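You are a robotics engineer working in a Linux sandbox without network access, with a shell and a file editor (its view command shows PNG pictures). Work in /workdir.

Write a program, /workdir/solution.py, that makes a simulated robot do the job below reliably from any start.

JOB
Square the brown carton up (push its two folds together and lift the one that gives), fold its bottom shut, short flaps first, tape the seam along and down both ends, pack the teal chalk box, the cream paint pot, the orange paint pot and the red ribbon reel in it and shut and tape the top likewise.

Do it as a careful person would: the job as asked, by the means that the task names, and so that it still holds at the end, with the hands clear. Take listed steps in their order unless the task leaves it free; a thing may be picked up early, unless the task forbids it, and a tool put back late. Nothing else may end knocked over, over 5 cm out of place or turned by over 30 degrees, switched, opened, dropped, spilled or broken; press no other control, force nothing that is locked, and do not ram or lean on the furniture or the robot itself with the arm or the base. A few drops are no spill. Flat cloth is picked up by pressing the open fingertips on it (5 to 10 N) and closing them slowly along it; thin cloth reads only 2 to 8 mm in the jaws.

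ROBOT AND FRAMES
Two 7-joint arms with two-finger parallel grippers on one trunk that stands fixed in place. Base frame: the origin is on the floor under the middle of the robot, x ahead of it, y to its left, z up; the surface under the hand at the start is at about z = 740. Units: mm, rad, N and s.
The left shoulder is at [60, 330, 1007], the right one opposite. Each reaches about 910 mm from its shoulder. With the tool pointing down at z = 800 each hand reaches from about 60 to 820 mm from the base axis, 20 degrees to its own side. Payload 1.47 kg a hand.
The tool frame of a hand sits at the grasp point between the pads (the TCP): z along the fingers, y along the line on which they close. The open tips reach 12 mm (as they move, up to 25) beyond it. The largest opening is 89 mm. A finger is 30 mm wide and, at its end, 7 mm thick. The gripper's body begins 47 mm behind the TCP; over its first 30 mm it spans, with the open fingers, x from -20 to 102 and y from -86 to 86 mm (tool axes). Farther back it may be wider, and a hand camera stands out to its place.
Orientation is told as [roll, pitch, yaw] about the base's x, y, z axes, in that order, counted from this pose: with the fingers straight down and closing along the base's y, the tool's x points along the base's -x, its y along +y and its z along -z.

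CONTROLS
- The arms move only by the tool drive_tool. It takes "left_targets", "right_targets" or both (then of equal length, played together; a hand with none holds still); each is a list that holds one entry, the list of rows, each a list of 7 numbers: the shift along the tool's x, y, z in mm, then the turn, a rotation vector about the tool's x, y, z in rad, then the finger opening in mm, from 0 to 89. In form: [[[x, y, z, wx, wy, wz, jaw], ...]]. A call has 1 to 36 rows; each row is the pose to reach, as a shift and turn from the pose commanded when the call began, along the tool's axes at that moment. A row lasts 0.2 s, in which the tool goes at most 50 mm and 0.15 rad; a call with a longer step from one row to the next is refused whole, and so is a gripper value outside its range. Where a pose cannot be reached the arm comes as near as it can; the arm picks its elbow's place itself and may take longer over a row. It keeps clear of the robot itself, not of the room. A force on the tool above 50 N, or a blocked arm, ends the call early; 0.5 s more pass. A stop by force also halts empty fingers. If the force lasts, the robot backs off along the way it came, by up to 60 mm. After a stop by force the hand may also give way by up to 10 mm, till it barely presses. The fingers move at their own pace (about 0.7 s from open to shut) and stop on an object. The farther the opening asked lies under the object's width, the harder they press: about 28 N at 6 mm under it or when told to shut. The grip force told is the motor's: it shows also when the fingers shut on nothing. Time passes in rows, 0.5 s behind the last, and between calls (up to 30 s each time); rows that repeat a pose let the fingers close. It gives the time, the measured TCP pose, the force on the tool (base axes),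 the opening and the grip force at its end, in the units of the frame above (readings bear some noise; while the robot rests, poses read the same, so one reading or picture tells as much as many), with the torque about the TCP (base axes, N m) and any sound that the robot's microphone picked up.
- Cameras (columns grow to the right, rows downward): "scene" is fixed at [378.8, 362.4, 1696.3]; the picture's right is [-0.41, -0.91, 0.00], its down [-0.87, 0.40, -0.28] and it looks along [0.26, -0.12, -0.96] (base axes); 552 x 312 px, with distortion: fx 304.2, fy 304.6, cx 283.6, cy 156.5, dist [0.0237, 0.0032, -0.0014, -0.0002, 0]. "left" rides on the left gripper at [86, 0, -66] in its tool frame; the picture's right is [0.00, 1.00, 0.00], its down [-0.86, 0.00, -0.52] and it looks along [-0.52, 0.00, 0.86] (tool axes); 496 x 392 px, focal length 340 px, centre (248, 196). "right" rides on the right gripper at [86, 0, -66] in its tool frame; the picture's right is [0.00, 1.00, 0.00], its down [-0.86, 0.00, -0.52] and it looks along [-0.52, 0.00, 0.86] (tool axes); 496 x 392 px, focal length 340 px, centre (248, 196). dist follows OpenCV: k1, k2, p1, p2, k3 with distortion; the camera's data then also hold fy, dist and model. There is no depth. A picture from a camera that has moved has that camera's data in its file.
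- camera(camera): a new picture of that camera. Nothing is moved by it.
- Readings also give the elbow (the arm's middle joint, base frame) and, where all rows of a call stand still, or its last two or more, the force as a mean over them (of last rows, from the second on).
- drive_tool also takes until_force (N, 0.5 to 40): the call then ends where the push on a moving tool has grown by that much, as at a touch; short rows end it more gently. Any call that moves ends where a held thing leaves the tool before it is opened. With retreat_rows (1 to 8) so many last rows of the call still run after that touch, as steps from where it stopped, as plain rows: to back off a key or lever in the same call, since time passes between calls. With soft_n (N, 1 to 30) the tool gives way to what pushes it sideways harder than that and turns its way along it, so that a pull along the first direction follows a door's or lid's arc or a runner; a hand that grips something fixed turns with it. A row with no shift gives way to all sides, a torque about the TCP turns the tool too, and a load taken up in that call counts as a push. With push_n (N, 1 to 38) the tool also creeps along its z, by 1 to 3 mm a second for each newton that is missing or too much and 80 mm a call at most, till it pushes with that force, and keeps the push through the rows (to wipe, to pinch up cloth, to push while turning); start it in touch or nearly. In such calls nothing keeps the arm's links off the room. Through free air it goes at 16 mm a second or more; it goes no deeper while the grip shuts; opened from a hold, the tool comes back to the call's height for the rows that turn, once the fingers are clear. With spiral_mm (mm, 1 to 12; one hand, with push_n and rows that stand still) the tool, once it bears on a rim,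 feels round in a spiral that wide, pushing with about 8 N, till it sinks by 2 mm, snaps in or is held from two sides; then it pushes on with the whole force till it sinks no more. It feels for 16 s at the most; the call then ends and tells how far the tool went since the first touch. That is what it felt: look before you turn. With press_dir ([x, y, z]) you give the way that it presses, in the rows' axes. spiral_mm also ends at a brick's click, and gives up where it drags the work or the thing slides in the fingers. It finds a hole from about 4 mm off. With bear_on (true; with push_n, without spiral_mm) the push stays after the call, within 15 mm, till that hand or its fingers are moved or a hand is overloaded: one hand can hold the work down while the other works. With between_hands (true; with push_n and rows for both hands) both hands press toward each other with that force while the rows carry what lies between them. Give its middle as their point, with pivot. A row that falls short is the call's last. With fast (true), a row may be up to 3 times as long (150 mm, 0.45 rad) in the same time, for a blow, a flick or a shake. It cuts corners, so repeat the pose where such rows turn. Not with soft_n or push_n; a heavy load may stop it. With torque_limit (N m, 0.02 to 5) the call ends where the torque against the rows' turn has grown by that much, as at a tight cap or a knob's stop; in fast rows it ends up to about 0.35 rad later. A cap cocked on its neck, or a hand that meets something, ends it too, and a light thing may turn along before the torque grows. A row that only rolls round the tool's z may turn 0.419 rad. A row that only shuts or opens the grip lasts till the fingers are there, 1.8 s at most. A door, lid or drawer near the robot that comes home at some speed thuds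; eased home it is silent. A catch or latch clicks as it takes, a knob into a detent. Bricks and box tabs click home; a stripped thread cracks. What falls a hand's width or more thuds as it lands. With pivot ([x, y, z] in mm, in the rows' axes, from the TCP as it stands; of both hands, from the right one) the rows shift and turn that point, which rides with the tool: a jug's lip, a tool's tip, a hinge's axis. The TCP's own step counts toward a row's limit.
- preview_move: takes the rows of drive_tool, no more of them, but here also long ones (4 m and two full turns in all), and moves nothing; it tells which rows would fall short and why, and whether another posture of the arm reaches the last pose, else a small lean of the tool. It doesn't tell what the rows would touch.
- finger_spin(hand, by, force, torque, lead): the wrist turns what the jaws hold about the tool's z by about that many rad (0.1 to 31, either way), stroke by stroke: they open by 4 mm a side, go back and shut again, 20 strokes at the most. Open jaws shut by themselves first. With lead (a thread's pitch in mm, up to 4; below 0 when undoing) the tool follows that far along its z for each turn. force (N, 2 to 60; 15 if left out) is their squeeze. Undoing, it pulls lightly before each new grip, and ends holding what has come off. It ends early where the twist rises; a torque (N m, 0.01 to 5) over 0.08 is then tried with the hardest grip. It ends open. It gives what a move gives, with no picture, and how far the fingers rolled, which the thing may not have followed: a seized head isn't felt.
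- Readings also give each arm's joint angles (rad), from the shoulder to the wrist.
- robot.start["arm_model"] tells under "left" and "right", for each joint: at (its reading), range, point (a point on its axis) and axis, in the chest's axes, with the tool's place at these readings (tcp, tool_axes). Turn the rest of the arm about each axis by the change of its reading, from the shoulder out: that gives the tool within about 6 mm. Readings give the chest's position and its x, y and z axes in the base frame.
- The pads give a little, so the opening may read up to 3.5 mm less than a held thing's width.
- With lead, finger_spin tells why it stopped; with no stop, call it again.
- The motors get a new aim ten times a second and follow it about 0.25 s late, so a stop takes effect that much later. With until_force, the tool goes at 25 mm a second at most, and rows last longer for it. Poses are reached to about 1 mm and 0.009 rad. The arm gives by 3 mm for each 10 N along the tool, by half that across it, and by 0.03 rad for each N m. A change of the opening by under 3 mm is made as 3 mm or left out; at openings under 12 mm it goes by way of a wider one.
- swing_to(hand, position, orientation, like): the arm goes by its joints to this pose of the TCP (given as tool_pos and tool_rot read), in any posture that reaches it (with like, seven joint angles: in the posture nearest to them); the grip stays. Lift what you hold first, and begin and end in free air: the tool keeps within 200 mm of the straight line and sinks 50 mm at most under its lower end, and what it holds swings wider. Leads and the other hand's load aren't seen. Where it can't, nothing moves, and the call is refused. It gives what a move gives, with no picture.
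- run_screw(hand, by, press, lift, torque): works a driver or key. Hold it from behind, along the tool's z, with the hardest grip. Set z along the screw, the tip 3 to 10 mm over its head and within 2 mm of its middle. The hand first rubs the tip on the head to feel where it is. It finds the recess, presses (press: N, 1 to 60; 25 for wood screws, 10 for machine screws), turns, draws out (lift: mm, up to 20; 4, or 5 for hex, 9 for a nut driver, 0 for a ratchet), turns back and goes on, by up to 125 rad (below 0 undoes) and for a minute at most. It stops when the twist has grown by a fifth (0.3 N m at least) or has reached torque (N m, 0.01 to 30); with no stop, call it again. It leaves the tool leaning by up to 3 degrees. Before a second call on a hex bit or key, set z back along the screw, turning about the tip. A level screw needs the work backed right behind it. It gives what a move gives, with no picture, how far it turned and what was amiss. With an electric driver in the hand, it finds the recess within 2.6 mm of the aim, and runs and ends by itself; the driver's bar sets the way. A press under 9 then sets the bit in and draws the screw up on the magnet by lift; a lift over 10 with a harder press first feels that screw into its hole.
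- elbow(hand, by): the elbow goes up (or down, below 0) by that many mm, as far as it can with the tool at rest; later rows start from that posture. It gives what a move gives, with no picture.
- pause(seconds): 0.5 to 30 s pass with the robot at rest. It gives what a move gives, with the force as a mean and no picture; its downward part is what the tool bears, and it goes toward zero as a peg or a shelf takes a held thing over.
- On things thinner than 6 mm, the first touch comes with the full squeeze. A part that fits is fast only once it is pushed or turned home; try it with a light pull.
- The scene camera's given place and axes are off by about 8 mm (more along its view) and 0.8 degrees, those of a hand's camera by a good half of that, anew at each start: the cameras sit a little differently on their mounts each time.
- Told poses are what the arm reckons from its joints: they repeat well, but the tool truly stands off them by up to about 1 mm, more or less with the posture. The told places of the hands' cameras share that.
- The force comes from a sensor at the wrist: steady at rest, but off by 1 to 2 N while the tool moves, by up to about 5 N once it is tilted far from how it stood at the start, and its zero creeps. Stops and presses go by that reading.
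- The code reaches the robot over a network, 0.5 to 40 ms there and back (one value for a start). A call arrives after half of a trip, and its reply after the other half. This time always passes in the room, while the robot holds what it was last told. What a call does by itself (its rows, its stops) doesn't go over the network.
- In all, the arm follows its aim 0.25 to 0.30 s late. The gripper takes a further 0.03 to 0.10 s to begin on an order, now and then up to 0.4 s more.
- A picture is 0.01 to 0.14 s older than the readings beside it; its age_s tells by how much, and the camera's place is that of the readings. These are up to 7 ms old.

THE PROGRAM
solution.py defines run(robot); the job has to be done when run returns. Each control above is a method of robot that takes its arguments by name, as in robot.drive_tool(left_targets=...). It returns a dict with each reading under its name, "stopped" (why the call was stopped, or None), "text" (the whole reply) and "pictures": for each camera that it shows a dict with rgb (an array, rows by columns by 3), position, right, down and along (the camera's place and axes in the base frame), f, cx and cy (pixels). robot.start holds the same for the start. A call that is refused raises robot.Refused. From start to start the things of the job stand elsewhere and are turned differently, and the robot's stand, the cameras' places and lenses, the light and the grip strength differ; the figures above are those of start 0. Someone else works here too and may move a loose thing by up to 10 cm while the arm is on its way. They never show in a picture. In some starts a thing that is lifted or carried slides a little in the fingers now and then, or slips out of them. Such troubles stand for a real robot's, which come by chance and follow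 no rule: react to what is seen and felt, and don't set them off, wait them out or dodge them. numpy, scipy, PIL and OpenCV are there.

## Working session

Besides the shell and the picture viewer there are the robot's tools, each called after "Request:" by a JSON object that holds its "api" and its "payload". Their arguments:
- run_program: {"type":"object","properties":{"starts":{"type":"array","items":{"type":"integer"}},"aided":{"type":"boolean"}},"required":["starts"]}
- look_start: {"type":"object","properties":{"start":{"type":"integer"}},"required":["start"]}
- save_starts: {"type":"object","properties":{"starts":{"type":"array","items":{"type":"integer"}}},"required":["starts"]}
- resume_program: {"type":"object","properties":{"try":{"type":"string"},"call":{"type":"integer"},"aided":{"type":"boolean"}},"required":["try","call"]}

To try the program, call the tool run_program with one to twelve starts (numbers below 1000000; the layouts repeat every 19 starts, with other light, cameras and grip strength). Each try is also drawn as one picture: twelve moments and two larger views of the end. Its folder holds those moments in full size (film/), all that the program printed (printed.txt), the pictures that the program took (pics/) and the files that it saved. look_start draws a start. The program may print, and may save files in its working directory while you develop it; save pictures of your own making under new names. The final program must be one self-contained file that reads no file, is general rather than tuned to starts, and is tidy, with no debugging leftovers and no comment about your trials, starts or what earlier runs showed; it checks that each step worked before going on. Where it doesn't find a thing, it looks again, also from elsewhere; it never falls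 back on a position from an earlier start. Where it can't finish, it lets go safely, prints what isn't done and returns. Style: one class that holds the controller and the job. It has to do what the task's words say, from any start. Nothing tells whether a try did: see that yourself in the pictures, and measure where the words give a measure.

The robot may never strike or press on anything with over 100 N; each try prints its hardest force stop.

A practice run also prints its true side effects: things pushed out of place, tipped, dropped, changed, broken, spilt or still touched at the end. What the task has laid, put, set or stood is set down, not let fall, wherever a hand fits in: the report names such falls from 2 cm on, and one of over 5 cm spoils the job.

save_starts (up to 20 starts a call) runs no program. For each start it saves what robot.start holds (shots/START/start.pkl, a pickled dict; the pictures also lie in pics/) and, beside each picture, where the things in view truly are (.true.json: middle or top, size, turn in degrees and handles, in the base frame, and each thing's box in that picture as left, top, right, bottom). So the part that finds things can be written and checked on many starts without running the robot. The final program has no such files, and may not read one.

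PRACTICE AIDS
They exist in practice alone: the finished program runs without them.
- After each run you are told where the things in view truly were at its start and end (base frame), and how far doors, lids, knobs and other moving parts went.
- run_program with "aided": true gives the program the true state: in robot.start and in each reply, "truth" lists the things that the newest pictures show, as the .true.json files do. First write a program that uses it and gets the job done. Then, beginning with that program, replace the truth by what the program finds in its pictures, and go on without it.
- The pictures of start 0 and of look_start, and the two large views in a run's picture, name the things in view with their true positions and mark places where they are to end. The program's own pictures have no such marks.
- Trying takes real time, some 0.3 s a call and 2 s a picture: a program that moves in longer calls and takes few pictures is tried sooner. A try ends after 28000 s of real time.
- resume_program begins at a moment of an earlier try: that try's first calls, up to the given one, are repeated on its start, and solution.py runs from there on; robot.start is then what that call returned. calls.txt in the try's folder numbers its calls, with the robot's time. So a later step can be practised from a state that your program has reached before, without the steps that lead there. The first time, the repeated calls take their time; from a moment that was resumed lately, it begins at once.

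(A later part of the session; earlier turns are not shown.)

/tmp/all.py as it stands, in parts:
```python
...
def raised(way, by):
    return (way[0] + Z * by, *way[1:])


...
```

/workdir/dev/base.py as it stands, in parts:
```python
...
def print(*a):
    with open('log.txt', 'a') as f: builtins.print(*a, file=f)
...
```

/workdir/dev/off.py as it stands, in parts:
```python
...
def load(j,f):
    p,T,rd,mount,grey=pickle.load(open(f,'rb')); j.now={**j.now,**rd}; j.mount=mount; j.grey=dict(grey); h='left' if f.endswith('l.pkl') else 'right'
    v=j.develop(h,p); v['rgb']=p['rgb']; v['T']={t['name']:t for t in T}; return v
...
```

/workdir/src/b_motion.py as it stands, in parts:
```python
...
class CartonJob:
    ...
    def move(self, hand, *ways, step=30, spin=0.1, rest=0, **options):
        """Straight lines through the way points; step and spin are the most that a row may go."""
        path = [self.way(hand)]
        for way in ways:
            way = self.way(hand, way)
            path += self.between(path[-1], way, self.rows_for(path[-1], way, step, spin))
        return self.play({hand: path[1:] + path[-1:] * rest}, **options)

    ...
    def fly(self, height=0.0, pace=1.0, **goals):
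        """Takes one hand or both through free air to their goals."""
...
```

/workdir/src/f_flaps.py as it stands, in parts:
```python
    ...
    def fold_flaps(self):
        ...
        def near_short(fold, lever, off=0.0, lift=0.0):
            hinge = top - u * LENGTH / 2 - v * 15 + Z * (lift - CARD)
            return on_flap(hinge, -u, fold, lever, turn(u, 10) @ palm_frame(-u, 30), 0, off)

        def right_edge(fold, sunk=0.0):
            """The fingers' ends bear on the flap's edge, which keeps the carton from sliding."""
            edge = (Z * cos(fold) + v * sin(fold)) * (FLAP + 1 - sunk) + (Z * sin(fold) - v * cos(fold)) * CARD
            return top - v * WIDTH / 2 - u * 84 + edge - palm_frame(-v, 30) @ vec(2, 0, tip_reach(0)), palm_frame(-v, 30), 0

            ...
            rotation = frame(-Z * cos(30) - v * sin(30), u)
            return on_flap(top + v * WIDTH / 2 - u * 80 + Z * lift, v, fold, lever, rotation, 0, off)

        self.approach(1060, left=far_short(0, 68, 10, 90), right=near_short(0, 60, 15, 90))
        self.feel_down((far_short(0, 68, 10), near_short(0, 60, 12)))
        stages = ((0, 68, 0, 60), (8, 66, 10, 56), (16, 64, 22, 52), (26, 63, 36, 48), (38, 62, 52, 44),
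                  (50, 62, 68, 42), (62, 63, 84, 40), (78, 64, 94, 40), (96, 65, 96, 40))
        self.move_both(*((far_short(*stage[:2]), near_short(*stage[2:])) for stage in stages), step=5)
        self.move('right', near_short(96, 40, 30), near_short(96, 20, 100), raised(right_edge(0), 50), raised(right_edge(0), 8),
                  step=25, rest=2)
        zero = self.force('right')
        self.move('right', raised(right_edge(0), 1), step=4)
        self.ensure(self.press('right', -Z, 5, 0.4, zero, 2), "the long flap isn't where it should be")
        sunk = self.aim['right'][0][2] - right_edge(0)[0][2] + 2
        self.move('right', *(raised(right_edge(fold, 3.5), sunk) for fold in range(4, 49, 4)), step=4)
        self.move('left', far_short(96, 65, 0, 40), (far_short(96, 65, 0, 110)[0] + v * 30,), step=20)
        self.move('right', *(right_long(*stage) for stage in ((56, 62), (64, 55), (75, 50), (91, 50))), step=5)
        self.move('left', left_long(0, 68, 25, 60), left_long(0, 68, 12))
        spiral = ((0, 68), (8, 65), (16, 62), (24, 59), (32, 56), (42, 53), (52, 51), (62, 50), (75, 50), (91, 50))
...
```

```bash
cd /workdir; cat runs/069_start4/log.txt | cut -c1-210 | head -120
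```

```text
  #9 SWING left [ 0 -1  2 18  0 14 18] [ 5 -1 -2 18  0 14 18] [ 3 -1  0 18  0 14 18]
#28 survey [ 451.2  -17.3 -127.1    2. ] 287.0 476.0 (758.0, 56.0, -8) tea[0 2 0] cre[0 2 0] ora[1 2 0] red[1 1 0] gun[-2  0  0]
#28 place_for_blank [454.   9. -90.]
#32 check_carton 0.00
#46 find_carton lying_tube [452.5   5.4 -92.8   2.2] [0.95] C[456  79 742] y-93 t0 lW=2
#46 place_for_blank [452.5   5.4 -92.8]
#49 check_carton 0.00
#57 take_folds 373
#75 find_carton lying_tube [449.3 -66.3 -93.   83.6] [0.24, 0.86] lW=83
#75 square_up OK
#75 square_up OK
#75 place_for_carton [500.  45. -14.]
#81 check_carton 0.08
#89 carry True [ 0  2  1 17  4 16 16] [ 1  2  1 18  7 15 16] swings 10
#92 find_carton standing_tube [499.8  46.6 -90.3  89.9   1.3   0.7] [0.84] C[423  45 864] y-90 t90 lW=90
#92 stand_up OK
#95 check_carton 0.01
#103 carry True [ 1 -7  2 26  6 10 24] [ 2 10  2  5  2 19 11] swings 10
#106 find_carton standing_tube [500.6  46.5 -40.9  90.1   1.8   2. ] [0.73] C[449 -12 864] y-41 t90 lW=89
#109 check_carton 0.05
#117 carry True [ 0  1  1 18  4 13 13] [ 3  0  1 20  5 12 20] swings 10
#120 find_carton standing_tube [499.9  45.8 -14.4  89.4   0.3   1. ] [0.83] C[481 -30 864] y-14 t90 lW=89
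#124 check_carton 0.01
#136 fold_flaps C[480 -32 864] y-14 t90 bB=41 fB=47 fT=2 lB=87 lW=90 rB=86
  #138 SWING right [ 22 -14 -10  22 -11  14 -30] [ 25 -17  -9  22 -13  17 -29] [ 22 -13 -10  23 -11  13 -30]
  #139 SWING right [ 22 -13 -10  23 -11  13 -30] [ 27 -19  -7  22 -15  19 -28] [ 22 -13 -10  23 -10  13 -30]
#148 find_carton standing_tube [498.2  45.8 -14.   90.1  86.   45.4] [0.71, 0.4] C[480 -32 864] y-14 t90 bB=41 fB=47 fT=2 lB=87 lW=90 rB=86
#148 shut OK
#148 shut OK
#160 take_gun [ 535.5 -307.9   -0.1] 42.0 [-54.4 -17.7  -5.3]
#162 check_carton 0.01
#167 hold_flaps C[480 -33 864] y-14 t90 bB=90 fB=90 fT=2 lB=90 lW=90 rB=90
#169 measure_seat [-57.  -17.   -4.8] 43.0 0.99 true 42.2 [-54.6 -17.3  -5.1] [ 2  1 -2 16  8 12 16]
  #202 lay_tape<tap  l[541  82 938] F[ 1.3  0.3 11.2] w0 r[ 288  103 1034] F[-7.9 -0.4 -2.8] w22 snap C[484 -33 864] y-14 t90 bB=90 fB=90 fT=1 lB=90 lW=90 rB=90
#202 lay_tape .....r r ..r r .rr rr r r ........r ..r r ...s  q1=0.6
#207 measure_seat [-58.1 -17.   -4.4] 42.1 0.99 true 42.1 [-55.4 -17.1  -4.9] [ 7 -4 -4 21  6  9 17]
#214 put_gun_back (array([ 537, -308,  769]), 0.0, 0)
#217 find_carton standing_tube [499.8  44.5 -14.   89.3  90.   93.2] [0.7, 0.48] C[481 -32 864] y-13 t90 bB=90 fB=90 fT=1 lB=90 lW=90 rB=90
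#220 tape_shows [1.0, 1.0, 1.0]
#220 tape OK
#223 check_carton 0.02
#232 carry True [ 0  4  1 14  3 17 15] [ 0  3  2 17  6 16 21] swings 21
#235 find_carton carton_on_end [499.3  46.5 -14.8] [0.79] C[481 -30 853] y75 t90 bB=90 fB=90 lB=90 lW=90
#238 check_carton 0.07
#248 carry True [ 2  5 -1 15  4 16 14] [ 1  4  1 18  7 15 20] swings 21
#251 find_carton upright_carton [500.5  45.7 -14.5  89.9   0.5   2.7] [0.77] C[482 -30 790] y166 t90 bB=90 fB=90 lW=90 rB=90
#251 turn_over OK
#259 pick teal chalk box 50.0 [ 1  1  0 25  0  4  0]
#261 check_carton 0.08
#265 put_in teal chalk box (array([500,  46, 759]), -55.0, 0) C[482 -30 790] y166 t90 bB=90 fB=90 lW=90 rB=90
#271 pick cream paint pot 46.4 [ 0  0  0 25  0 10  0]
#273 check_carton 0.00
#277 put_in cream paint pot (array([422,  65, 774]), -35.0, 0) C[482 -30 790] y166 t90 bB=90 fB=90 lW=90 rB=90
  #281 WALL 19 pick<pack [ 0  3  0 22 -1 10 -2] [440 369 788]
  #282 WALL 19 pick<pack [ 0  3  0 22 -1 10 -2] [440 369 789]
  #283 WALL 19 pick<pack [ 0  3  0 22 -1 10 -2] [440 369 789]
#286 find orange paint pot [379.7 402.7 -11.1] ora[1 2 0]
#292 pick orange paint pot 46.4 [ 0  0 -1 26 -4  9 -7]
#294 check_carton 0.00
#298 put_in orange paint pot (array([577,  25, 774]), 111.0, 0) C[482 -30 790] y166 t90 bB=90 fB=90 lB=90 lW=90
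#304 pick red ribbon reel 54.0 [ 3  5 -3 19  2  7  0]
#306 check_carton 0.03
#310 put_in red ribbon reel (array([499,  45, 787]), 77.0, 0) C[482 -30 790] y166 t90 bB=90 fB=90 lW=90 rB=90
#313 find_carton upright_carton [500.8  46.  -14.5  90.    0.5   2.3] [0.78] C[482 -30 790] y166 t90 bB=90 fB=90 lW=90 rB=90
#313 pack OK
#317 check_carton 0.01
#329 fold_flaps C[482 -30 790] y166 t90 bB=90 bT=41 fB=90 fT=46 lT=87 lW=90 rB=90 rT=86
  #331 SWING right [ 23 -16 -11  24 -14  14 -29] [ 25 -19  -9  24 -16  18 -29] [ 22 -16 -11  24 -13  14 -29]
#336 find_carton upright_carton [500.5  46.3 -14.6  90.   86.   47.5] [0.7, 0.41] C[482 -30 790] y166 t90 bB=90 bT=41 fB=90 fT=46 lB=90 lT=87 lW=90 rT=86
#336 shut OK
#336 shut OK
#347 take_gun [ 536.4 -308.9   -0.8] 43.1 [-55.6 -17.2  -4.6]
#349 check_carton 0.02
#355 hold_flaps C[482 -30 790] y166 t90 bB=90 bT=90 fB=90 fT=90 lT=90 rB=90 rT=90
#357 measure_seat [-57.6 -17.   -4.1] 43.7 1.00 true 43.1 [-55.4 -17.2  -4.4] [ 22  -2 -20  18   6   9  16]
  #380 SHORT lay_tape<tape right row 20 (row 20: joint 1, 2 at its end (1 is at the shoulder); short by 5.0 mm and 0.0 rad)
#380 lay_tape RAISED Unfinished("the tape gun didn't get along") 1.00 0.02 C[482 -30 790] y166 t90 bB=90 bT=90 fB=90 fT=90 lB=90 lT=90 lW=90 rT=90
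  #385 withdraw_gun  l[ 330  250 1100] F[-0.4 -0.6 -0.4] w89 r[ 496 -124 1096] F[-1.2 -0.3 -3.5] w22 snap C[482 -30 790] y166 t90 bT=90 fB=90 fT=90 lB=90 lT=90 lW=90 rT=90
#394 put_gun_back (array([ 537, -309,  769]), -1.0, 0)
#394 let_go
#399 find_carton upright_carton [500.5  45.7 -14.5  89.8  90.   99.7] [0.41, 0.45, 0.42, 0.41, 0.58, 0.41, 0.45, 0.42, 0.41, 0.58] C[482 -30 790] y166 t90 bB=90 bT=90 fB=90 fT=90 lB=90 lT=90 lW=90 rT=90
#399 shut OK
#410 take_gun [ 536.7 -309.9   -1.4] 42.2 [-54.9 -17.   -5.6]
#412 check_carton 0.01
#417 hold_flaps C[482 -30 790] y166 t90 bB=90 bT=90 fB=90 fT=90 lB=90 lT=90 rT=90
#419 measure_seat [-57.4 -17.   -4.8] 41.9 0.98 true 41.8 [-54.7 -17.4  -6. ] [ 1  1  0 18  9 11 15]
  #452 lay_tape<tap  l[544  81 864] F[ 0.2 -0.4 11.2] w0 r[290 105 962] F[-7.7  0.1 -2.4] w22 snap C[485 -31 790] y166 t90 bB=90 bT=90 fB=90 fT=90 lB=90 lT=90 lW=90 rT=90
#452 lay_tape ...r .sr ...r r .rr rr r r .........r ...sr r ..r r .rr rr r r ........r .r rsr ...s  q1=3.1
#458 measure_seat [-57.6 -17.   -5.2] 42.3 1.00 true 42.1 [-55.3 -17.1  -5.2] [ 21  -9 -12  17  26  -9  -6]
  #459 SHORT put_gun_back<tape right row 20 (row 20: joint 5, 6 at its end (1 is at the shoulder); short by 7.0 mm and 0.052 rad)
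  #460 SHORT put_gun_back<tape right row 3 (row 3: joint 5, 6 at its end (1 is at the shoulder); short by 6.0 mm and 0.035 rad)
#465 put_gun_back (array([ 538, -309,  769]), -2.0, 0)
  #467 SHORT find_carton<tape right row 17 (row 17: joint 1, 6, 7 at its end (1 is at the shoulder); short by 6.0 mm and 0.157 rad)
  #471 SHORT find_carton<tape right row 2 (row 2: joint 1, 6, 7 at its end (1 is at the shoulder); short by 5.0 mm and 0.087 rad)
#473 find_carton upright_carton [505.1  44.1 -13.9  90.2  90.   91.2] [0.59, 0.49, 0.59, 0.49] C[485 -31 790] y166 t90 bB=90 bT=90 fB=90 fT=90 lT=90 lW=90 rT=90
  #474 SHORT tape_shows<tape right row 2 (row 2: joint 1, 6, 7 at its end (1 is at the shoulder); short by 11.0 mm and 0.07 rad)
  #476 SHORT tape_shows<tape right row 2 (row 2: joint 1, 6, 7 at its end (1 is at the shoulder); short by 10.0 mm and 0.07 rad)
#478 tape_shows [0.86, 0.0, 0.0]
#478 tape RAISED Unfinished("the tape doesn't run along the seam and down both ends") 0.49 0.01 C[485 -31 790] y166 t90 bB=90 bT=90 fB=90 fT=90 lT=90 lW=90 rT=90
#478 let_go
  #479 SHORT find_carton<find_carton_afresh right row 2 (row 2: joint 1, 7 at its end (1 is at the shoulder); short by 5.0 mm and 0.087 rad)
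  #481 SHORT find_carton<find_carton_afresh right row 2 (row 2: joint 1, 7 at its end (1 is at the shoulder); short by 5.0 mm and 0.087 rad)
#483 find_carton upright_carton [505.3  44.3 -13.9  90.1  90.  103.7] [0.66, 0.59, 0.52, 0.52, 0.65, 0.66, 0.03, 0.52, 0.52, 0.65] C[485 -31 790] y166 t90 bB=90 bT=90 fB=90 fT=90 lT=90 lW=90 rT=90
#483 shut OK
  #486 SHORT take_gun<tape right row 6 (row 6: joint 1, 5, 7 at its end (1 is at the shoulder); short by 23.0 mm and 0.105 rad)
  #488 SHORT overhead<find right row 2 (row 2: joint 1, 5, 7 at its end (1 is at the shoulder); short by 7.0 mm and 0.052 rad)
#489 find gun [ 537.2 -308.5   -2.1] gun[-1  1  0]
  #490 SHORT take_gun<tape right row 2 (row 2: joint 1, 5, 7 at its end (1 is at the shoulder); short by 11.0 mm and 0.07 rad)
  #492 SHORT take_gun<tape right row 2 (row 2: joint 1, 5, 7 at its end (1 is at the shoulder); short by 19.0 mm and 0.035 rad)
  #493 SHORT take_gun<tape right row 7 (row 7: joint 1, 5, 7 at its end (1 is at the shoulder); short by 4.0 mm and 0.017 rad)
  #496 SHORT overhead<find right row 2 (row 2: joint 1, 5, 7 at its end (1 is at the shoulder); short by 6.0 mm and 0.052 rad)
#497 find gun [ 537.  -308.2   -1.8] gun[-1  1  0]
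  #498 SHORT take_gun<tape right row 2 (row 2: joint 1, 5, 7 at its end (1 is at the shoulder); short by 14.0 mm and 0.07 rad)
  #500 SHORT take_gun<tape right row 2 (row 2: joint 5, 7 at its end (1 is at the shoulder); short by 20.0 mm and 0.035 rad)
  #501 SHORT take_gun<tape right row 7 (row 7: joint 5, 7 at its end (1 is at the shoulder); short by 5.0 mm and 0.017 rad)
  #504 SHORT overhead<find right row 2 (row 2: joint 5, 7 at its end (1 is at the shoulder); short by 10.0 mm and 0.035 rad)
#505 find gun [ 537.1 -308.2   -1.9] gun[-1  1  0]
  #506 SHORT take_gun<tape right row 1 (row 1: joint 5, 7 at its end (1 is at the shoulder); short by 7.0 mm and 0.017 rad)
  #508 SHORT take_gun<tape right row 2 (row 2: joint 5, 7 at its end (1 is at the shoulder); short by 20.0 mm and 0.017 rad)
  #509 SHORT take_gun<tape right row 7 (row 7: joint 5, 7 at its end (1 is at the shoulder); short by 5.0 mm and 0.017 rad)
```

```bash
cd /workdir; python3 - <<'E'
import pickle,glob,numpy as np
np.set_printoptions(precision=1,suppress=True,linewidth=200)
for f in sorted(glob.glob('runs/069_start4/v_[1234]*.pkl'))[:46]:
    r=pickle.load(open(f,'rb'))[2]
    print(f[-10:],np.array(r['right_joint angles']),np.round(r['right_tool_pos']),np.round(r['right_elbow']),np.array(r['left_joint angles']))
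E
head -c 1500 runs/069_start4/calls.txt; python3 -c "
import pickle,numpy as np
m=pickle.load(open('/workdir/sv/4/start.pkl','rb'))['arm_model']
for h in m:
  print(h); [print(k,np.round(v,2).tolist()) for k,v in m[h].items()]
"
```

```text
v_105l.pkl [0.3 0.2 0.1 1.2 0.1 1.7 1.8] [ 524.  -95. 1168.] [ 162. -288. 1284.] [ 0.1 -0.1  0.2  1.6  0.1  1.6  2. ]
v_106r.pkl [0.3 0.2 0.1 1.2 0.1 1.7 1.8] [ 524.  -95. 1168.] [ 162. -288. 1284.] [ 0.1 -0.1  0.2  1.6  0.1  1.6  2. ]
v_108l.pkl [ 0.4 -0.3  0.1  2.3  0.5  0.9  2.6] [ 415.  -58. 1037.] [  11. -340. 1300.] [0.  0.5 0.2 1.2 0.3 1.6 1.1]
v_109r.pkl [ 0.4 -0.3  0.1  2.3  0.5  0.9  2.6] [ 415.  -58. 1037.] [  11. -340. 1300.] [0.  0.5 0.2 1.2 0.3 1.6 1.1]
v_119l.pkl [0.3 0.2 0.1 1.2 0.1 1.7 1.8] [ 525.  -94. 1168.] [ 164. -289. 1283.] [ 0.  -0.1  0.2  1.6  0.1  1.6  2. ]
v_120r.pkl [0.3 0.2 0.1 1.2 0.1 1.7 1.8] [ 525.  -94. 1168.] [ 164. -289. 1283.] [ 0.  -0.1  0.2  1.6  0.1  1.6  2. ]
v_123l.pkl [ 0.7 -0.2  0.4  2.1 -0.5  1.  -1.5] [ 347.   66. 1079.] [  40. -322. 1304.] [ 0.1  0.4  0.5  1.2 -0.   1.5 -1.3]
v_124r.pkl [ 0.7 -0.2  0.4  2.1 -0.5  1.  -1.5] [ 347.   66. 1079.] [  40. -322. 1304.] [ 0.1  0.4  0.5  1.2 -0.   1.5 -1.3]
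v_147l.pkl [ 0.5  0.2 -0.1  1.2  0.1  1.7  1.8] [ 524.  -94. 1161.] [ 159. -282. 1284.] [-0.  -0.1  0.3  1.6  0.1  1.6  2. ]
v_148r.pkl [ 0.5  0.2 -0.1  1.2  0.1  1.7  1.8] [ 524.  -94. 1161.] [ 159. -282. 1284.] [-0.  -0.1  0.3  1.6  0.1  1.6  2. ]
v_152r.pkl [ 0.4 -0.3 -0.4  2.6 -0.2  0.4  0.2] [ 486. -325.  900.] [  41. -358. 1303.] [ 0.  -0.7  0.2  2.2  0.1  1.6  0.2]
v_162l.pkl [ 0.1  0.4 -0.2  1.4  0.1  1.6 -0. ] [ 584. -326.  989.] [ 224. -316. 1255.] [ 0.1 -0.4  0.5  2.3  0.1  0.9  0.3]
v_169r.pkl [ 0.2  0.1 -0.2  1.6  0.8  1.2  1.6] [ 617. -157. 1143.] [ 144. -321. 1293.] [ 0.  -0.3  0.6  2.5  0.   0.4  0.5]
v_207r.pkl [ 0.7 -0.4 -0.4  2.1  0.6  0.9  1.7] [ 496. -124. 1166.] [  17. -388. 1296.] [ 0.1 -0.7  0.1  2.2  0.1  1.6  0.2]
v_216l.pkl [0.3 0.2 0.1 1.3 0.1 1.6 1.8] [ 522.  -93. 1156.] [ 155. -292. 1286.] [-0.3 -0.2  0.5  1.7  0.2  1.6  2. ]
v_217r.pkl [0.3 0.2 0.1 1.3 0.1 1.6 1.8] [ 522.  -93. 1156.] [ 155. -292. 1286.] [-0.3 -0.2  0.5  1.7  0.2  1.6  2. ]
v_219l.pkl [-0.   0.3  0.2  1.8  1.   1.  -0.2] [ 647. -118. 1006.] [ 197. -324. 1271.] [-0.2 -0.8  0.4  2.4  0.5  1.4  2.1]
v_220r.pkl [-0.   0.3  0.2  1.8  1.   1.  -0.2] [ 647. -118. 1006.] [ 197. -324. 1271.] [-0.2 -0.8  0.4  2.4  0.5  1.4  2.1]
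v_222l.pkl [ 0.1 -0.3  0.2  2.4  1.1  0.8  1.4] [ 466.  -90. 1017.] [  21. -320. 1302.] [-0.1 -0.1  0.1  2.2  0.8  1.   0.8]
v_223r.pkl [ 0.1 -0.3  0.2  2.4  1.1  0.8  1.4] [ 466.  -90. 1017.] [  21. -320. 1302.] [-0.1 -0.1  0.1  2.2  0.8  1.   0.8]
v_234l.pkl [0.2 0.2 0.3 1.3 0.1 1.6 1.9] [ 513.  -91. 1157.] [ 151. -297. 1288.] [ 0.1 -0.2  0.2  1.7  0.1  1.6  2. ]
v_235r.pkl [0.2 0.2 0.3 1.3 0.1 1.6 1.9] [ 513.  -91. 1157.] [ 151. -297. 1288.] [ 0.1 -0.2  0.2  1.7  0.1  1.6  2. ]
v_237l.pkl [ 0.2 -0.3  0.1  2.4  1.1  0.8  1.4] [ 464.  -87. 1007.] [  27. -331. 1303.] [ 0.1 -0.1 -0.1  2.2  0.8  1.   0.8]
v_238r.pkl [ 0.2 -0.3  0.1  2.4  1.1  0.8  1.4] [ 464.  -87. 1007.] [  27. -331. 1303.] [ 0.1 -0.1 -0.1  2.2  0.8  1.   0.8]
v_250l.pkl [0.3 0.1 0.1 1.5 0.1 1.5 1.8] [ 525.  -95. 1108.] [ 146. -296. 1290.] [ 0.3 -0.2 -0.   1.8  0.1  1.4  2. ]
v_251r.pkl [0.3 0.1 0.1 1.5 0.1 1.5 1.8] [ 525.  -95. 1108.] [ 146. -296. 1290.] [ 0.3 -0.2 -0.   1.8  0.1  1.4  2. ]
v_255l.pkl [0.2 0.  0.1 1.6 0.3 1.5 1.7] [ 518. -154. 1113.] [ 112. -317. 1300.] [ 0.1 -0.1  0.   2.4  0.   0.6  0. ]
v_261r.pkl [0.2 0.  0.1 1.6 0.3 1.5 1.7] [ 518. -155. 1113.] [ 112. -317. 1300.] [ 0.3  0.1  0.2  1.9  0.   1.  -0.4]
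v_267l.pkl [0.2 0.  0.1 1.6 0.3 1.5 1.7] [ 518. -154. 1113.] [ 112. -317. 1300.] [ 0.  -0.2 -0.   2.4  0.   1.3  0. ]
v_273r.pkl [0.2 0.  0.1 1.6 0.3 1.5 1.7] [ 518. -155. 1113.] [ 112. -317. 1300.] [0.3 0.2 0.3 1.7 0.1 1.6 0.4]
v_279l.pkl [0.2 0.  0.1 1.6 0.3 1.5 1.7] [ 518. -154. 1113.] [ 112. -317. 1300.] [-0.   0.1 -0.   2.1 -0.1  1.3 -0.2]
v_286l.pkl [0.2 0.  0.1 1.6 0.3 1.5 1.7] [ 518. -154. 1113.] [ 112. -317. 1300.] [ 0.  -0.9  0.1  2.7  0.   0.9  0.1]
v_288l.pkl [0.2 0.  0.1 1.6 0.3 1.5 1.7] [ 518. -154. 1113.] [ 112. -317. 1300.] [ 0.1 -0.2 -0.1  2.5 -0.3  1.1 -0.7]
v_294r.pkl [0.2 0.  0.1 1.6 0.3 1.5 1.7] [ 518. -154. 1113.] [ 112. -317. 1300.] [ 0.5  0.2  0.1  1.9 -0.2  0.8 -2.7]
v_300l.pkl [0.2 0.  0.1 1.6 0.3 1.5 1.7] [ 518. -154. 1113.] [ 112. -317. 1300.] [ 0.4  0.4 -0.3  1.8  0.1  0.9  0. ]
v_306r.pkl [0.2 0.  0.1 1.6 0.3 1.5 1.7] [ 518. -154. 1113.] [ 112. -317. 1300.] [ 0.6  0.1 -0.   1.9  0.   1.1 -0.3]
v_312l.pkl [0.3 0.1 0.1 1.5 0.1 1.5 1.8] [ 525.  -94. 1107.] [ 147. -296. 1290.] [ 0.4 -0.2 -0.1  1.8  0.1  1.4  2. ]
v_313r.pkl [0.3 0.1 0.1 1.5 0.1 1.5 1.8] [ 525.  -94. 1107.] [ 147. -296. 1290.] [ 0.4 -0.2 -0.1  1.8  0.1  1.4  2. ]
v_316l.pkl [ 0.7 -0.1  0.4  2.2 -0.6  0.9 -1.4] [ 347.   66. 1007.] [  50. -312. 1304.] [ 0.4  0.4  0.1  1.4  0.1  1.3 -1.4]
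v_317r.pkl [ 0.7 -0.1  0.4  2.2 -0.6  0.9 -1.4] [ 347.   66. 1007.] [  50. -312. 1304.] [ 0.4  0.4  0.1  1.4  0.1  1.3 -1.4]
v_335l.pkl [ 2.6 -0.3 -2.   1.5 -0.2  1.5  2. ] [ 526.  -94. 1100.] [ 174. -345. 1281.] [ 0.1 -0.2  0.2  1.8  0.1  1.4  2. ]
v_336r.pkl [ 2.6 -0.3 -2.   1.5 -0.2  1.5  2. ] [ 526.  -94. 1100.] [ 174. -345. 1281.] [ 0.1 -0.2  0.2  1.8  0.1  1.4  2. ]
v_340r.pkl [ 2.4  0.3 -2.4  2.6  0.4  0.4 -0.3] [ 487. -324.  900.] [  41. -268. 1298.] [ 0.1 -0.7  0.1  2.2  0.1  1.6  0.2]
v_349l.pkl [ 2.4 -0.6 -2.1  1.4 -0.4  1.7  0.3] [ 584. -326.  989.] [ 234. -420. 1231.] [ 0.2 -0.4  0.5  2.4 -0.   0.6  0.4]
v_357r.pkl [ 2.2 -0.2 -2.   1.8  0.6  0.9  1.6] [ 616. -157. 1070.] [ 152. -378. 1286.] [-0.1 -0.1  0.7  2.6 -0.4  0.2  0.8]
v_398l.pkl [0.1 0.1 0.4 1.5 0.  1.5 1.8] [ 525.  -94. 1100.] [ 149. -303. 1290.] [ 0.1 -0.2  0.2  1.9  0.1  1.4  2. ]
1 7.8 s drive_tool
2 10.3 s drive_tool
3 10.4 s camera
4 14.6 s drive_tool
5 15.8 s swing_to
6 17.0 s swing_to
7 17.0 s camera
8 21.4 s drive_tool
9 22.6 s swing_to
10 23.7 s swing_to
11 30.3 s drive_tool
12 30.3 s camera
13 34.4 s drive_tool
14 34.4 s camera
15 35.7 s swing_to
16 36.8 s swing_to
17 40.4 s drive_tool
18 40.4 s camera
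19 43.2 s drive_tool
20 43.2 s camera
21 47.2 s drive_tool
22 47.3 s camera
23 51.3 s drive_tool
24 51.3 s camera
25 54.4 s drive_tool
26 54.4 s camera
27 57.4 s drive_tool
28 57.4 s camera
29 65.4 s swing_to
30 68.6 s drive_tool
31 68.6 s camera
32 68.7 s camera
33 70.1 s drive_tool
34 72.7 s drive_tool
35 75.2 s drive_tool
36 77.5 s drive_tool
37 78.9 s drive_tool
38 80.3 s drive_tool
39 81.7 s drive_tool
40 83.0 s drive_tool
41 84.4 s drive_tool
42 91.4 s drive_tool
43 92.4 s drive_tool
44 98.2 s drive_tool
45 98.3 s camera
46 98.3 s camera
47 105.9 s drive_tool
48 105.9 s camera
49 106.0 s camera
50 107.4 s drive_tool
51 110.0 s drive_tool
52 112.0 s drive_tool
53 112.8 s drive_tool
54 114.4 s drive_tool
55 115.2 s drive_tool
56 116.1 s drive_tool
57 117.7 s drive_tool
58 125.5 s drive_tool
59 127.5 s drive_tool
60 128.3 s drive_tool
61 133.1 s drive_tool
62 135.2 s drive_tool
63 136.6 s drive_tool
64 138.0 s drive_tool
65 139.4 s drive_tool
66 140.8 s drive_tool
67 143.2 s drive_tool
68 149.6 s drive_tool
69 150.4 s drive_tool
70 153.5 s drive_tool
71 155.1 s drive_tool
72 156.3 s drive_tool
73 162.9 s drive_tool
74 163.0 s camera
75 163.0 sleft
at [-1.04, -0.73, 0.53, 2.19, 0.34, 1.6, 2.53]
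range [[-3.05, 3.05], [-2.02, 2.06], [-3.05, 3.05], [-0.05, 3.16], [-3.05, 3.05], [-1.66, 3.11], [-3.05, 3.05]]
point [[60.0, 330.0, 0.0], [60.0, 330.0, 0.0], [-37.7, 161.9, 219.2], [2.4, 177.6, 249.1], [295.0, 352.8, 332.7], [295.0, 352.8, 332.7], [357.1, 396.9, 235.8]]
axis [[0.0, 0.0, -1.0], [-0.86, 0.5, 0.0], [0.33, 0.57, -0.75], [-0.55, 0.76, 0.34], [-0.82, -0.58, -0.03], [-0.58, 0.82, 0.0], [-0.0, -0.0, 1.0]]Traceback (most recent call last):
  File "<string>", line 5, in <module>
    print(h); [print(k,np.round(v,2).tolist()) for k,v in m[h].items()]
                       ~~~~~~~~^^^^^
    return _wrapfunc(a, 'round', decimals=decimals, out=out)
    return _wrapit(obj, method, *args, **kwds)
    result = getattr(arr, method)(*args, **kwds)
numpy._core._exceptions._UFuncOutputCastingError: Cannot cast ufunc 'multiply' output from dtype('float64') to dtype('bool') with casting rule 'same_kind'
```

```bash
cd /workdir; python3 - <<'E'
import re
s=open('src/f_flaps.py').read()
old="""        self.move('right', near_short(96, 40, 30), near_short(96, 20, 100), raised(right_edge(0), 50), raised(right_edge(0), 8),
                  step=25, rest=2)
"""
new="""        self.move('right', near_short(96, 40, 30), near_short(96, 20, 100), step=25)
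        self.fly(right=(right_edge(0)[0] + Z * 60 - v * 120, *right_edge(0)[1:]))
        self.move('right', raised(right_edge(0), 50), raised(right_edge(0), 8), step=25, rest=2)
"""
assert old in s
open('src/f_flaps.py','w').write(s.replace(old,new))
E
for r in 069_start11 069_start1 069_start22 067_start7; do echo == $r; grep -n -B2 -A3 -m2 'Slipped' runs/$r/log.txt | cut -c1-230; done; ls runs/069_start11 | grep -v pkl; ls runs/069_start11/film
```

```text
== 069_start11
47-  #268 STOP put_gun_back<tape stopped in row 9 (right hand): the held thing left the tool; the commanded pose is now the
48-  #268 put_gun_back S l[ 330  251 1100] F[-0.6  0.5 -0.4] w89 r[ 579 -140 1122] F[-1.1 -2.1  0.4] w0 thud C[533  -1 864] y-9 t90 bB=90 fB=90 fT=1 lB=90 lW=90 rB=90
49:#268 put_gun_back RAISED Slipped('the tape gun slipped out of the hand') 1.00 0.01 C[533  -1 864] y-9 t90 bB=90 fB=90 fT=1 lB=90 lW=90 rB=90
50-#268 let_go
51-#271 find_carton standing_tube [542.7  75.3  -8.7  91.1  90.   95.6] [0.64, 0.38, 0.32, 0.62, 0.63, 0.64, 0.38, 0.32, 0.62, 0.63] C[533  -1 864] y-9 t90 bB=90 fB=90 fT=1 lB=90 lW=90 rB=90
52-#271 shut OK
== 069_start1
74-  #327 SWING right [ 7  0 -2 16  1 14 19] [ 0  0  6 17  1 14 20] [ 7  0 -2 17  1 14 19]
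75-  #339 STOP take_gun<tape stopped in row 9 (right hand): the held thing left the tool; the commanded pose is now the
76:#339 take_gun RAISED Slipped('the tape gun slipped out of the hand') 0.01 0.02 C[421  15 790] y166 t90 bT=41 fT=43 rT=86
77-#339 let_go
78-#342 find_carton upright_carton [439.6  90.4 -14.2  88.6  90.   90.7] [0.65, 0.37, 0.31, 0.6, 0.68, 0.65, 0.37, 0.31, 0.6, 0.68] C[421  15 790] y166 t90 bB=90 bT=41 fB=90 fT=43 lB=90 lT=86 lW=90 rT=86
79-#342 shut OK
== 069_start22
35-#199 measure_seat [-56.7 -17.    0.1] 45.9 1.00 true 46.0 [-57.5 -17.6  -1.3] [ 6 -4 -3 21  6  9 18]
36-  #201 STOP put_gun_back<tape stopped in row 27 (right hand): the held thing left the tool; the commanded pose is now th
37:#201 put_gun_back RAISED Slipped('the tape gun slipped out of the hand') 1.00 0.00 C[468 -15 864] y-11 t90 bB=90 fB=90 fT=1 lB=90 lW=90 rB=90
38-#201 let_go
39-#204 find_carton standing_tube [482.3  61.4 -11.5  89.8  90.   95.2] [0.67, 0.46, 0.44, 0.67, 0.81] C[468 -15 864] y-11 t90 bB=90 fB=90 fT=1 lB=90 lW=90 rB=90
40-#204 shut OK
== 067_start7
91-  #458 STOP tape<attempt stopped in row 31 (right hand): the held thing left the tool; the commanded pose is now th
92-  #458 tape<attempt S l[474  86 942] F[-1.3  0.3  1.9] w33 r[ 685 -115 1144] F[0.2 0.2 0.1] w0 thud C[536  -3 864] y-8 t90 bB=90 fB=90 fT=2 lB=90 lW=90
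93:#458 tape RAISED Slipped('the tape gun slipped out of the hand') 0.01 0.00 C[536  -3 864] y-8 t90 bB=90 fB=90 fT=2 lB=90 lW=90
94-  #459 STOP let_go<work stopped in row 1 (right hand): the held thing left the tool; the commanded pose is now the
95-#461 let_go
calls.txt
film
film.png
log.txt
pics
printed.txt
solution.py
00_0s.png
01_30s.png
02_55s.png
03_94s.png
04_123s.png
05_160s.png
06_206s.png
07_260s.png
08_329s.png
09_451s.png
10_561s.png
11_694s.png
```

```bash
cd /workdir; python3 - <<'E'
import pickle,glob,numpy as np
for r,a in (('069_start11',268),('069_start1',339),('069_start22',201),('067_start7',458)):
    n=0
    for f in sorted(glob.glob(f'runs/{r}/v_*r.pkl')):
        k=int(f.split('_')[-1][:3])
        T=[t for t in pickle.load(open(f,'rb'))[1] if 'gun' in t['name']]
        if k>a and T and n<2: n+=1; print(r,k,T)
E
cat dev/pk.py; sed -n 52,62p runs/069_start11/log.txt | cut -c1-200
```

```text
069_start11 274 [{'name': 'red tape gun', 'centre': [839.0, -119.0, 767.0], 'size': [307.0, 125.0, 58.0], 'yaw': -109.0, 'tilt': 176, 'foot_top_z': [727.0, 808.0], 'handles': [[886.0, -37.0, 761.0]]}]
069_start11 278 [{'name': 'red tape gun', 'centre': [839.0, -119.0, 767.0], 'size': [307.0, 125.0, 58.0], 'yaw': -109.0, 'tilt': 176, 'foot_top_z': [727.0, 808.0], 'handles': [[886.0, -37.0, 761.0]]}]
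069_start1 345 [{'name': 'red tape gun', 'centre': [457.0, -311.0, 769.0], 'size': [307.0, 125.0, 58.0], 'yaw': -8.0, 'tilt': 0, 'foot_top_z': [740.0, 798.0], 'handles': [[362.0, -315.0, 769.0]]}]
069_start1 347 [{'name': 'red tape gun', 'centre': [457.0, -311.0, 769.0], 'size': [307.0, 125.0, 58.0], 'yaw': -8.0, 'tilt': 0, 'foot_top_z': [740.0, 798.0], 'handles': [[362.0, -315.0, 769.0]]}]
069_start22 207 [{'name': 'red tape gun', 'centre': [497.0, -290.0, 769.0], 'size': [307.0, 125.0, 58.0], 'yaw': 12.0, 'tilt': 0, 'foot_top_z': [740.0, 798.0], 'handles': [[409.0, -326.0, 769.0]]}]
069_start22 209 [{'name': 'red tape gun', 'centre': [497.0, -290.0, 769.0], 'size': [307.0, 125.0, 58.0], 'yaw': 12.0, 'tilt': 0, 'foot_top_z': [740.0, 798.0], 'handles': [[409.0, -326.0, 769.0]]}]
import sys,pickle,cv2,numpy as np
# pk.py cols scale files...
cols=int(sys.argv[1]); sc=float(sys.argv[2]); ims=[]
for f in sys.argv[3:]:
    im=pickle.load(open(f,'rb'))[0]['rgb'][:,:,::-1]; im=cv2.resize(im,None,fx=sc,fy=sc,interpolation=cv2.INTER_AREA if sc<1 else cv2.INTER_CUBIC).copy()
    cv2.putText(im,f.split('/')[-2][-7:]+' '+f.split('/')[-1][2:-4],(3,14),0,.5,(0,255,255),1); ims.append(im)
h=max(i.shape[0] for i in ims); w=max(i.shape[1] for i in ims); M=np.zeros((h*((len(ims)+cols-1)//cols),w*cols,3),np.uint8)
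for k,i in enumerate(ims): M[k//cols*h:k//cols*h+i.shape[0],k%cols*w:k%cols*w+i.shape[1]]=i
cv2.imwrite('/workdir/pics/m.png',M)
#271 shut OK
#288 find RAISED Unfinished("the gun wasn't found") 0.29 0.01 C[533  -1 864] y-9 t90 bB=90 fB=90 lB=90 lW=90 rB=90
#288 let_go
#292 find_carton standing_tube [542.6  75.   -8.7  91.   90.   95.1] [0.62, 0.36, 0.33, 0.56, 0.62, 0.62, 0.03, 0.33, 0.56, 0.62] C[533  -1 864] y-9 t90 bB=90 fB=90 fT=1 lB=90 lW=90 rB=90
#292 shut OK
#309 find RAISED Unfinished("the gun wasn't found") 0.29 0.01 C[533  -1 864] y-9 t90 bB=90 fB=90 lB=90 lW=90 rB=90
#309 let_go
#312 find_carton standing_tube [542.9  74.9  -8.7  90.7  90.   99.6] [0.64, 0.37, 0.33, 0.36, 0.64, 0.64, 0.03, 0.33, 0.36, 0.64] C[533  -1 864] y-9 t90 bB=90 fB=90 fT=1 lB=90 lW=90 rB=90
#312 shut OK
#329 find RAISED Unfinished("the gun wasn't found") 0.29 0.01 C[533  -1 864] y-9 t90 bB=90 fB=90 lB=90 lW=90 rB=90
#329 let_go
```

```bash
cd /workdir; python3 dev/pk.py 2 1.3 runs/069_start11/v_274r.pkl runs/069_start11/v_278r.pkl runs/069_start1/v_345r.pkl runs/069_start22/v_207r.pkl
```

```text
(no output)
```

View /workdir/pics/m.png

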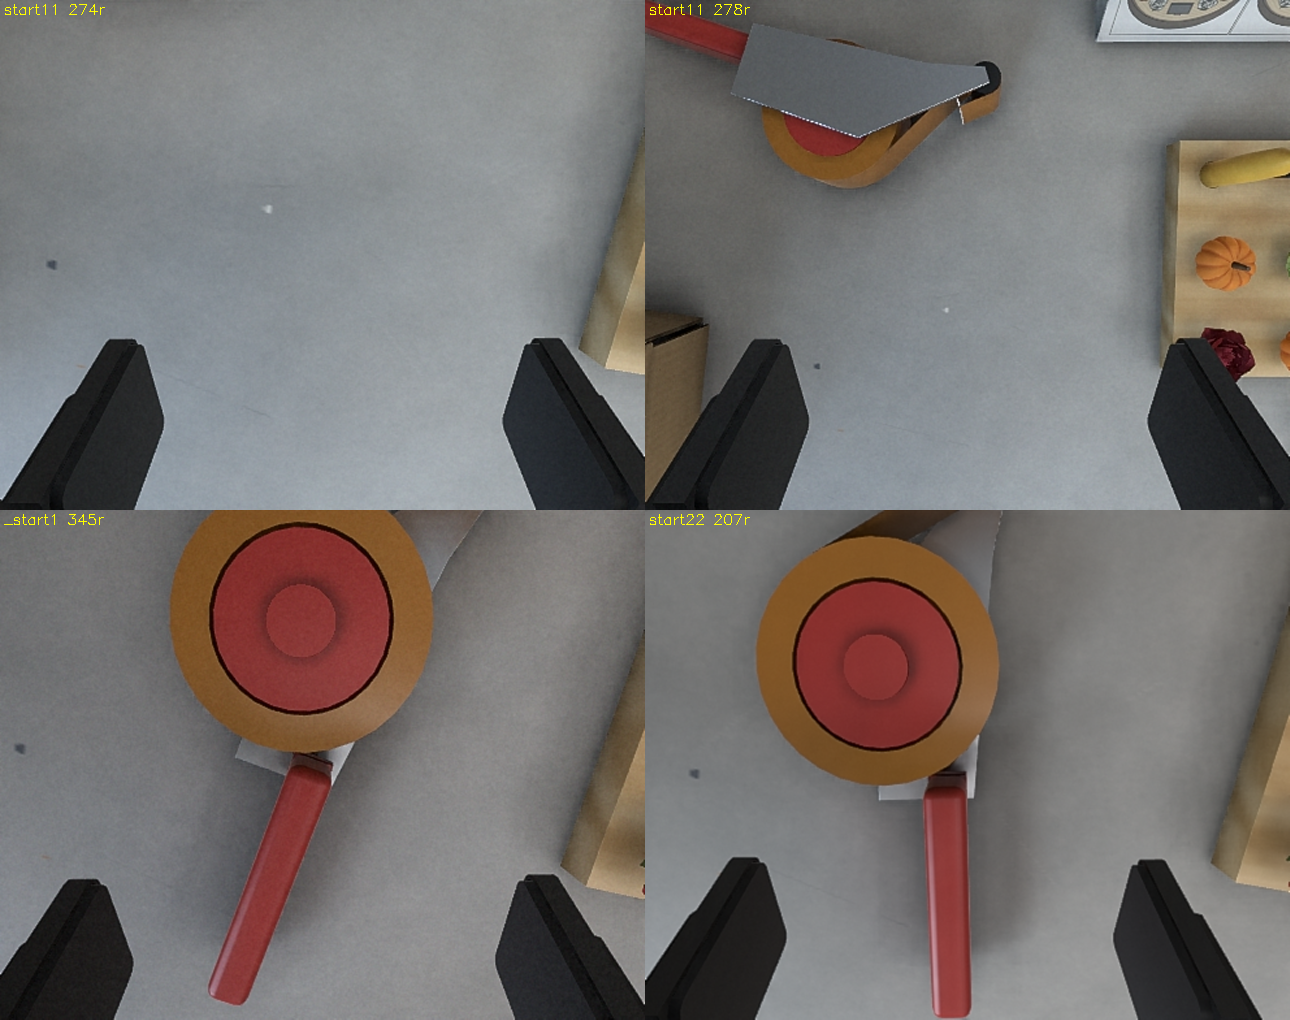

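View /workdir/runs/069_start11/film.png

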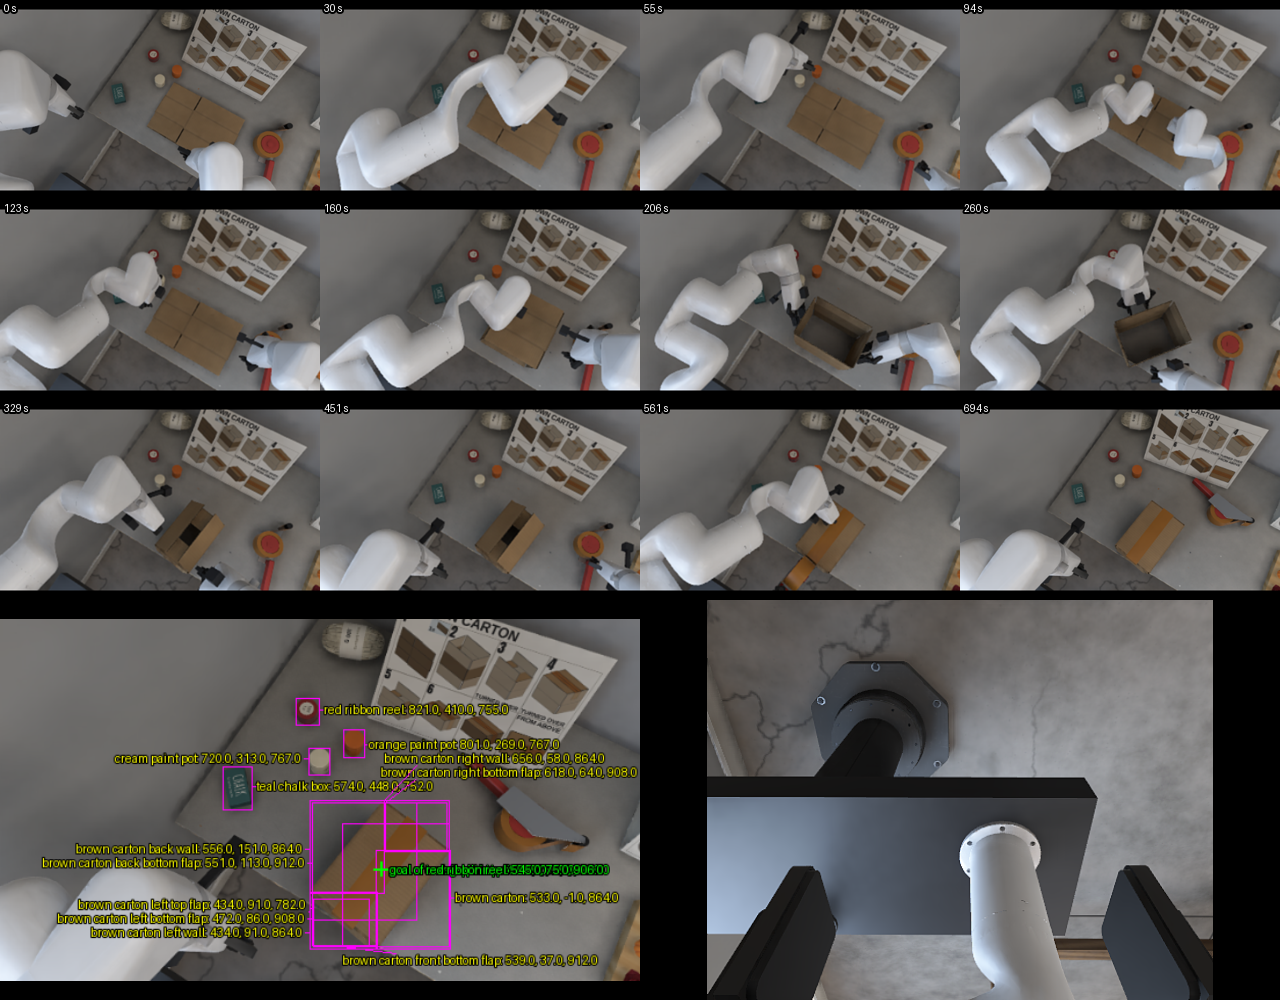

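```bash
cd /workdir; for r in 069_start10 069_start5 067_start13; do echo == $r; awk '/turn_over OK/{f=1} f' runs/$r/log.txt | grep -v 'check_carton\|find_carton\|SWING' | sed 's/ C\[.*//' | head -34 | cut -c1-170; done
```

```text
== 069_start10
#227 turn_over OK
#234 pick teal chalk box 50.0 [ 2  4 -3 20  1  6  6]
#240 put_in teal chalk box (array([476,  60, 759]), 126.0, 0)
#246 pick cream paint pot 46.3 [ 2  1 -1 24  0 10  1]
  #247 STOP put_in<pack stopped in row 12 (left hand): the held thing left the tool; the commanded pose is now the
  #247 put_in<pack S l[394 176 990] F[ 0.9 -0.4  0.2] w0 r[ 495 -141 1113] F[ 0.3  0.7 -0.7] w89 thud
#247 put_in RAISED Slipped('the cream paint pot slipped out of the hand') 0.60 0.06
#248 let_go
#256 find cream paint pot [394.7 249.9   0.9] cre[ 4 -1  0]
#262 pick cream paint pot 46.3 [ 2  1 -1 24  2 10  3]
  #263 STOP put_in<pack stopped in row 7 (left hand): the held thing left the tool; the commanded pose is now the 
  #263 put_in<pack S l[394 250 967] F[ 0.9 -0.8  0. ] w0 r[ 496 -141 1112] F[ 0.4  0.9 -0.8] w89 thud
#263 put_in RAISED Slipped('the cream paint pot slipped out of the hand') 0.79 0.06
#264 let_go
#272 find cream paint pot [375.7 283.6   0.2] cre[ 1 -1  0]
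#278 pick cream paint pot 46.3 [ 2  0 -1 25  0 10  1]
#284 put_in cream paint pot (array([401,  79, 774]), -82.0, 0)
#290 pick orange paint pot 46.3 [ 1  1 -3 24 -2 10 -5]
#294 put_in RAISED Unfinished('something is in the way') 0.67 0.01
#297 let_go RAISED Unfinished('something is in the way') 0.67 0.01
#299 let_go RAISED Unfinished('something is in the way') 0.67 0.01
#301 let_go RAISED Unfinished('something is in the way') 0.67 0.01
== 069_start5
#231 turn_over OK
#239 pick teal chalk box 49.9 [  2   6  -5  18   6   9 -18]
#242 put_in RAISED Unfinished('something is in the way') 0.90 0.08
  #243 STOP let_go<attempt stopped in row 14 (left hand): the held thing left the tool; the commanded pose is now the
  #243 let_go<attem S l[560 216 990] F[ 0.8  0.4 -0.3] w0 r[ 533 -156 1113] F[0.6 0.8 0.2] w89 thud
#243 let_go RAISED Slipped('the teal chalk box slipped out of the hand') 0.90 0.08
#244 let_go
#255 find teal chalk box [555.6 187.  103.8] tea[ 2 -1  0]
#265 find teal chalk box [473.2 235.3  92.6] tea[ 3 -1  0]
#271 pick teal chalk box 49.9 [-2  2  4 24 -3  7 21]
#278 put_in teal chalk box (array([515,  43, 759]), 126.0, 0)
#284 pick cream paint pot 46.4 [ 0  7 -1 14  0 13 -1]
#290 put_in cream paint pot (array([437,  64, 774]), 167.0, 0)
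#296 pick orange paint pot 46.4 [ 0  5 -1 18  0 12 -1]
#303 put_in orange paint pot (array([593,  23, 774]), -71.0, 0)
#309 pick red ribbon reel 54.1 [-1 10 -2 11  2 10 -3]
#315 put_in red ribbon reel (array([512,  46, 787]), 169.0, 0)
#318 pack OK
#335 fold_flaps
#342 shut OK
#342 shut OK
#358 take_gun [ 588.6 -226.8   18.1] 44.2 [-52.5 -17.5  -2.9]
#365 hold_flaps
#367 measure_seat [-55.8 -17.   -2.2] 44.9 1.00 true 44.0 [-52.4 -17.4  -2.9] [ 3  2 -2 17  9 11 15]
  #399 lay_tape<tap  l[560  79 864] F[-0.2  0.8 13.1] w0 r[292 107 953] F[-4.2  3.  -2.9] w22 snap
#399 lay_tape ...r .srr ...r r .rr rr r r .........r .r rsr ..s  q1=0.6
#404 measure_seat [-60.  -17.   -1.8] 44.6 1.00 true 44.3 [-56.3 -17.9  -2.4] [ 4 -3 -2 22  8  8 15]
#410 put_gun_back (array([ 588, -227,  769]), 18.0, 0)
#416 tape_shows [1.0, 1.0, 1.0]
#416 tape OK
#416 let_go
== 067_start13
#252 turn_over OK
  #259 STOP pick<pack stopped in row 6 (left hand): the held thing left the tool; the commanded pose is now the 
#259 pick RAISED Slipped('the teal chalk box slipped out of the hand') 0.80 0.09
#261 let_go
#271 pick teal chalk box 49.9 [ 1  0  0 27  0  3 -1]
#277 put_in teal chalk box (array([441,  61, 759]), 126.0, 0)
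#283 pick cream paint pot 46.4 [ 0  0 -1 24 -2 10 -4]
#289 put_in cream paint pot (array([362,  81, 774]), -33.0, 0)
#297 pick orange paint pot 46.4 [-2 -3  2 28 -2  9 -5]
#304 put_in orange paint pot (array([519,  41, 774]), -140.0, 0)
#310 pick red ribbon reel 53.9 [ 2  5 -2 18  1  7 -1]
#316 put_in red ribbon reel (array([440,  62, 787]), 173.0, 0)
#319 pack OK
#335 fold_flaps
#346 shut OK
#346 shut OK
#361 take_gun [ 452.5 -350.2    4. ] 44.7 [-53.6 -17.6  -2.6]
#370 hold_flaps
#372 measure_seat [-60.  -17.   -2.7] 45.6 1.00 true 44.7 [-57.4 -16.9  -2.1]
  #402 lay_tape<tap  l[483  95 863] F[-0.4  0.9 11.5] w0 r[217 120 956] F[-5.9  1.8 -1.5] w22 snap
#402 lay_tape
#407 measure_seat [-61.1 -17.   -1.9] 45.0 0.98 true 45.0 [-58.4 -17.2  -2. ]
#413 put_gun_back (array([ 453, -350,  769]), 4.0, 0)
#420 tape_shows [1.0, 1.0, 1.0]
#420 tape OK
#422 let_go
```

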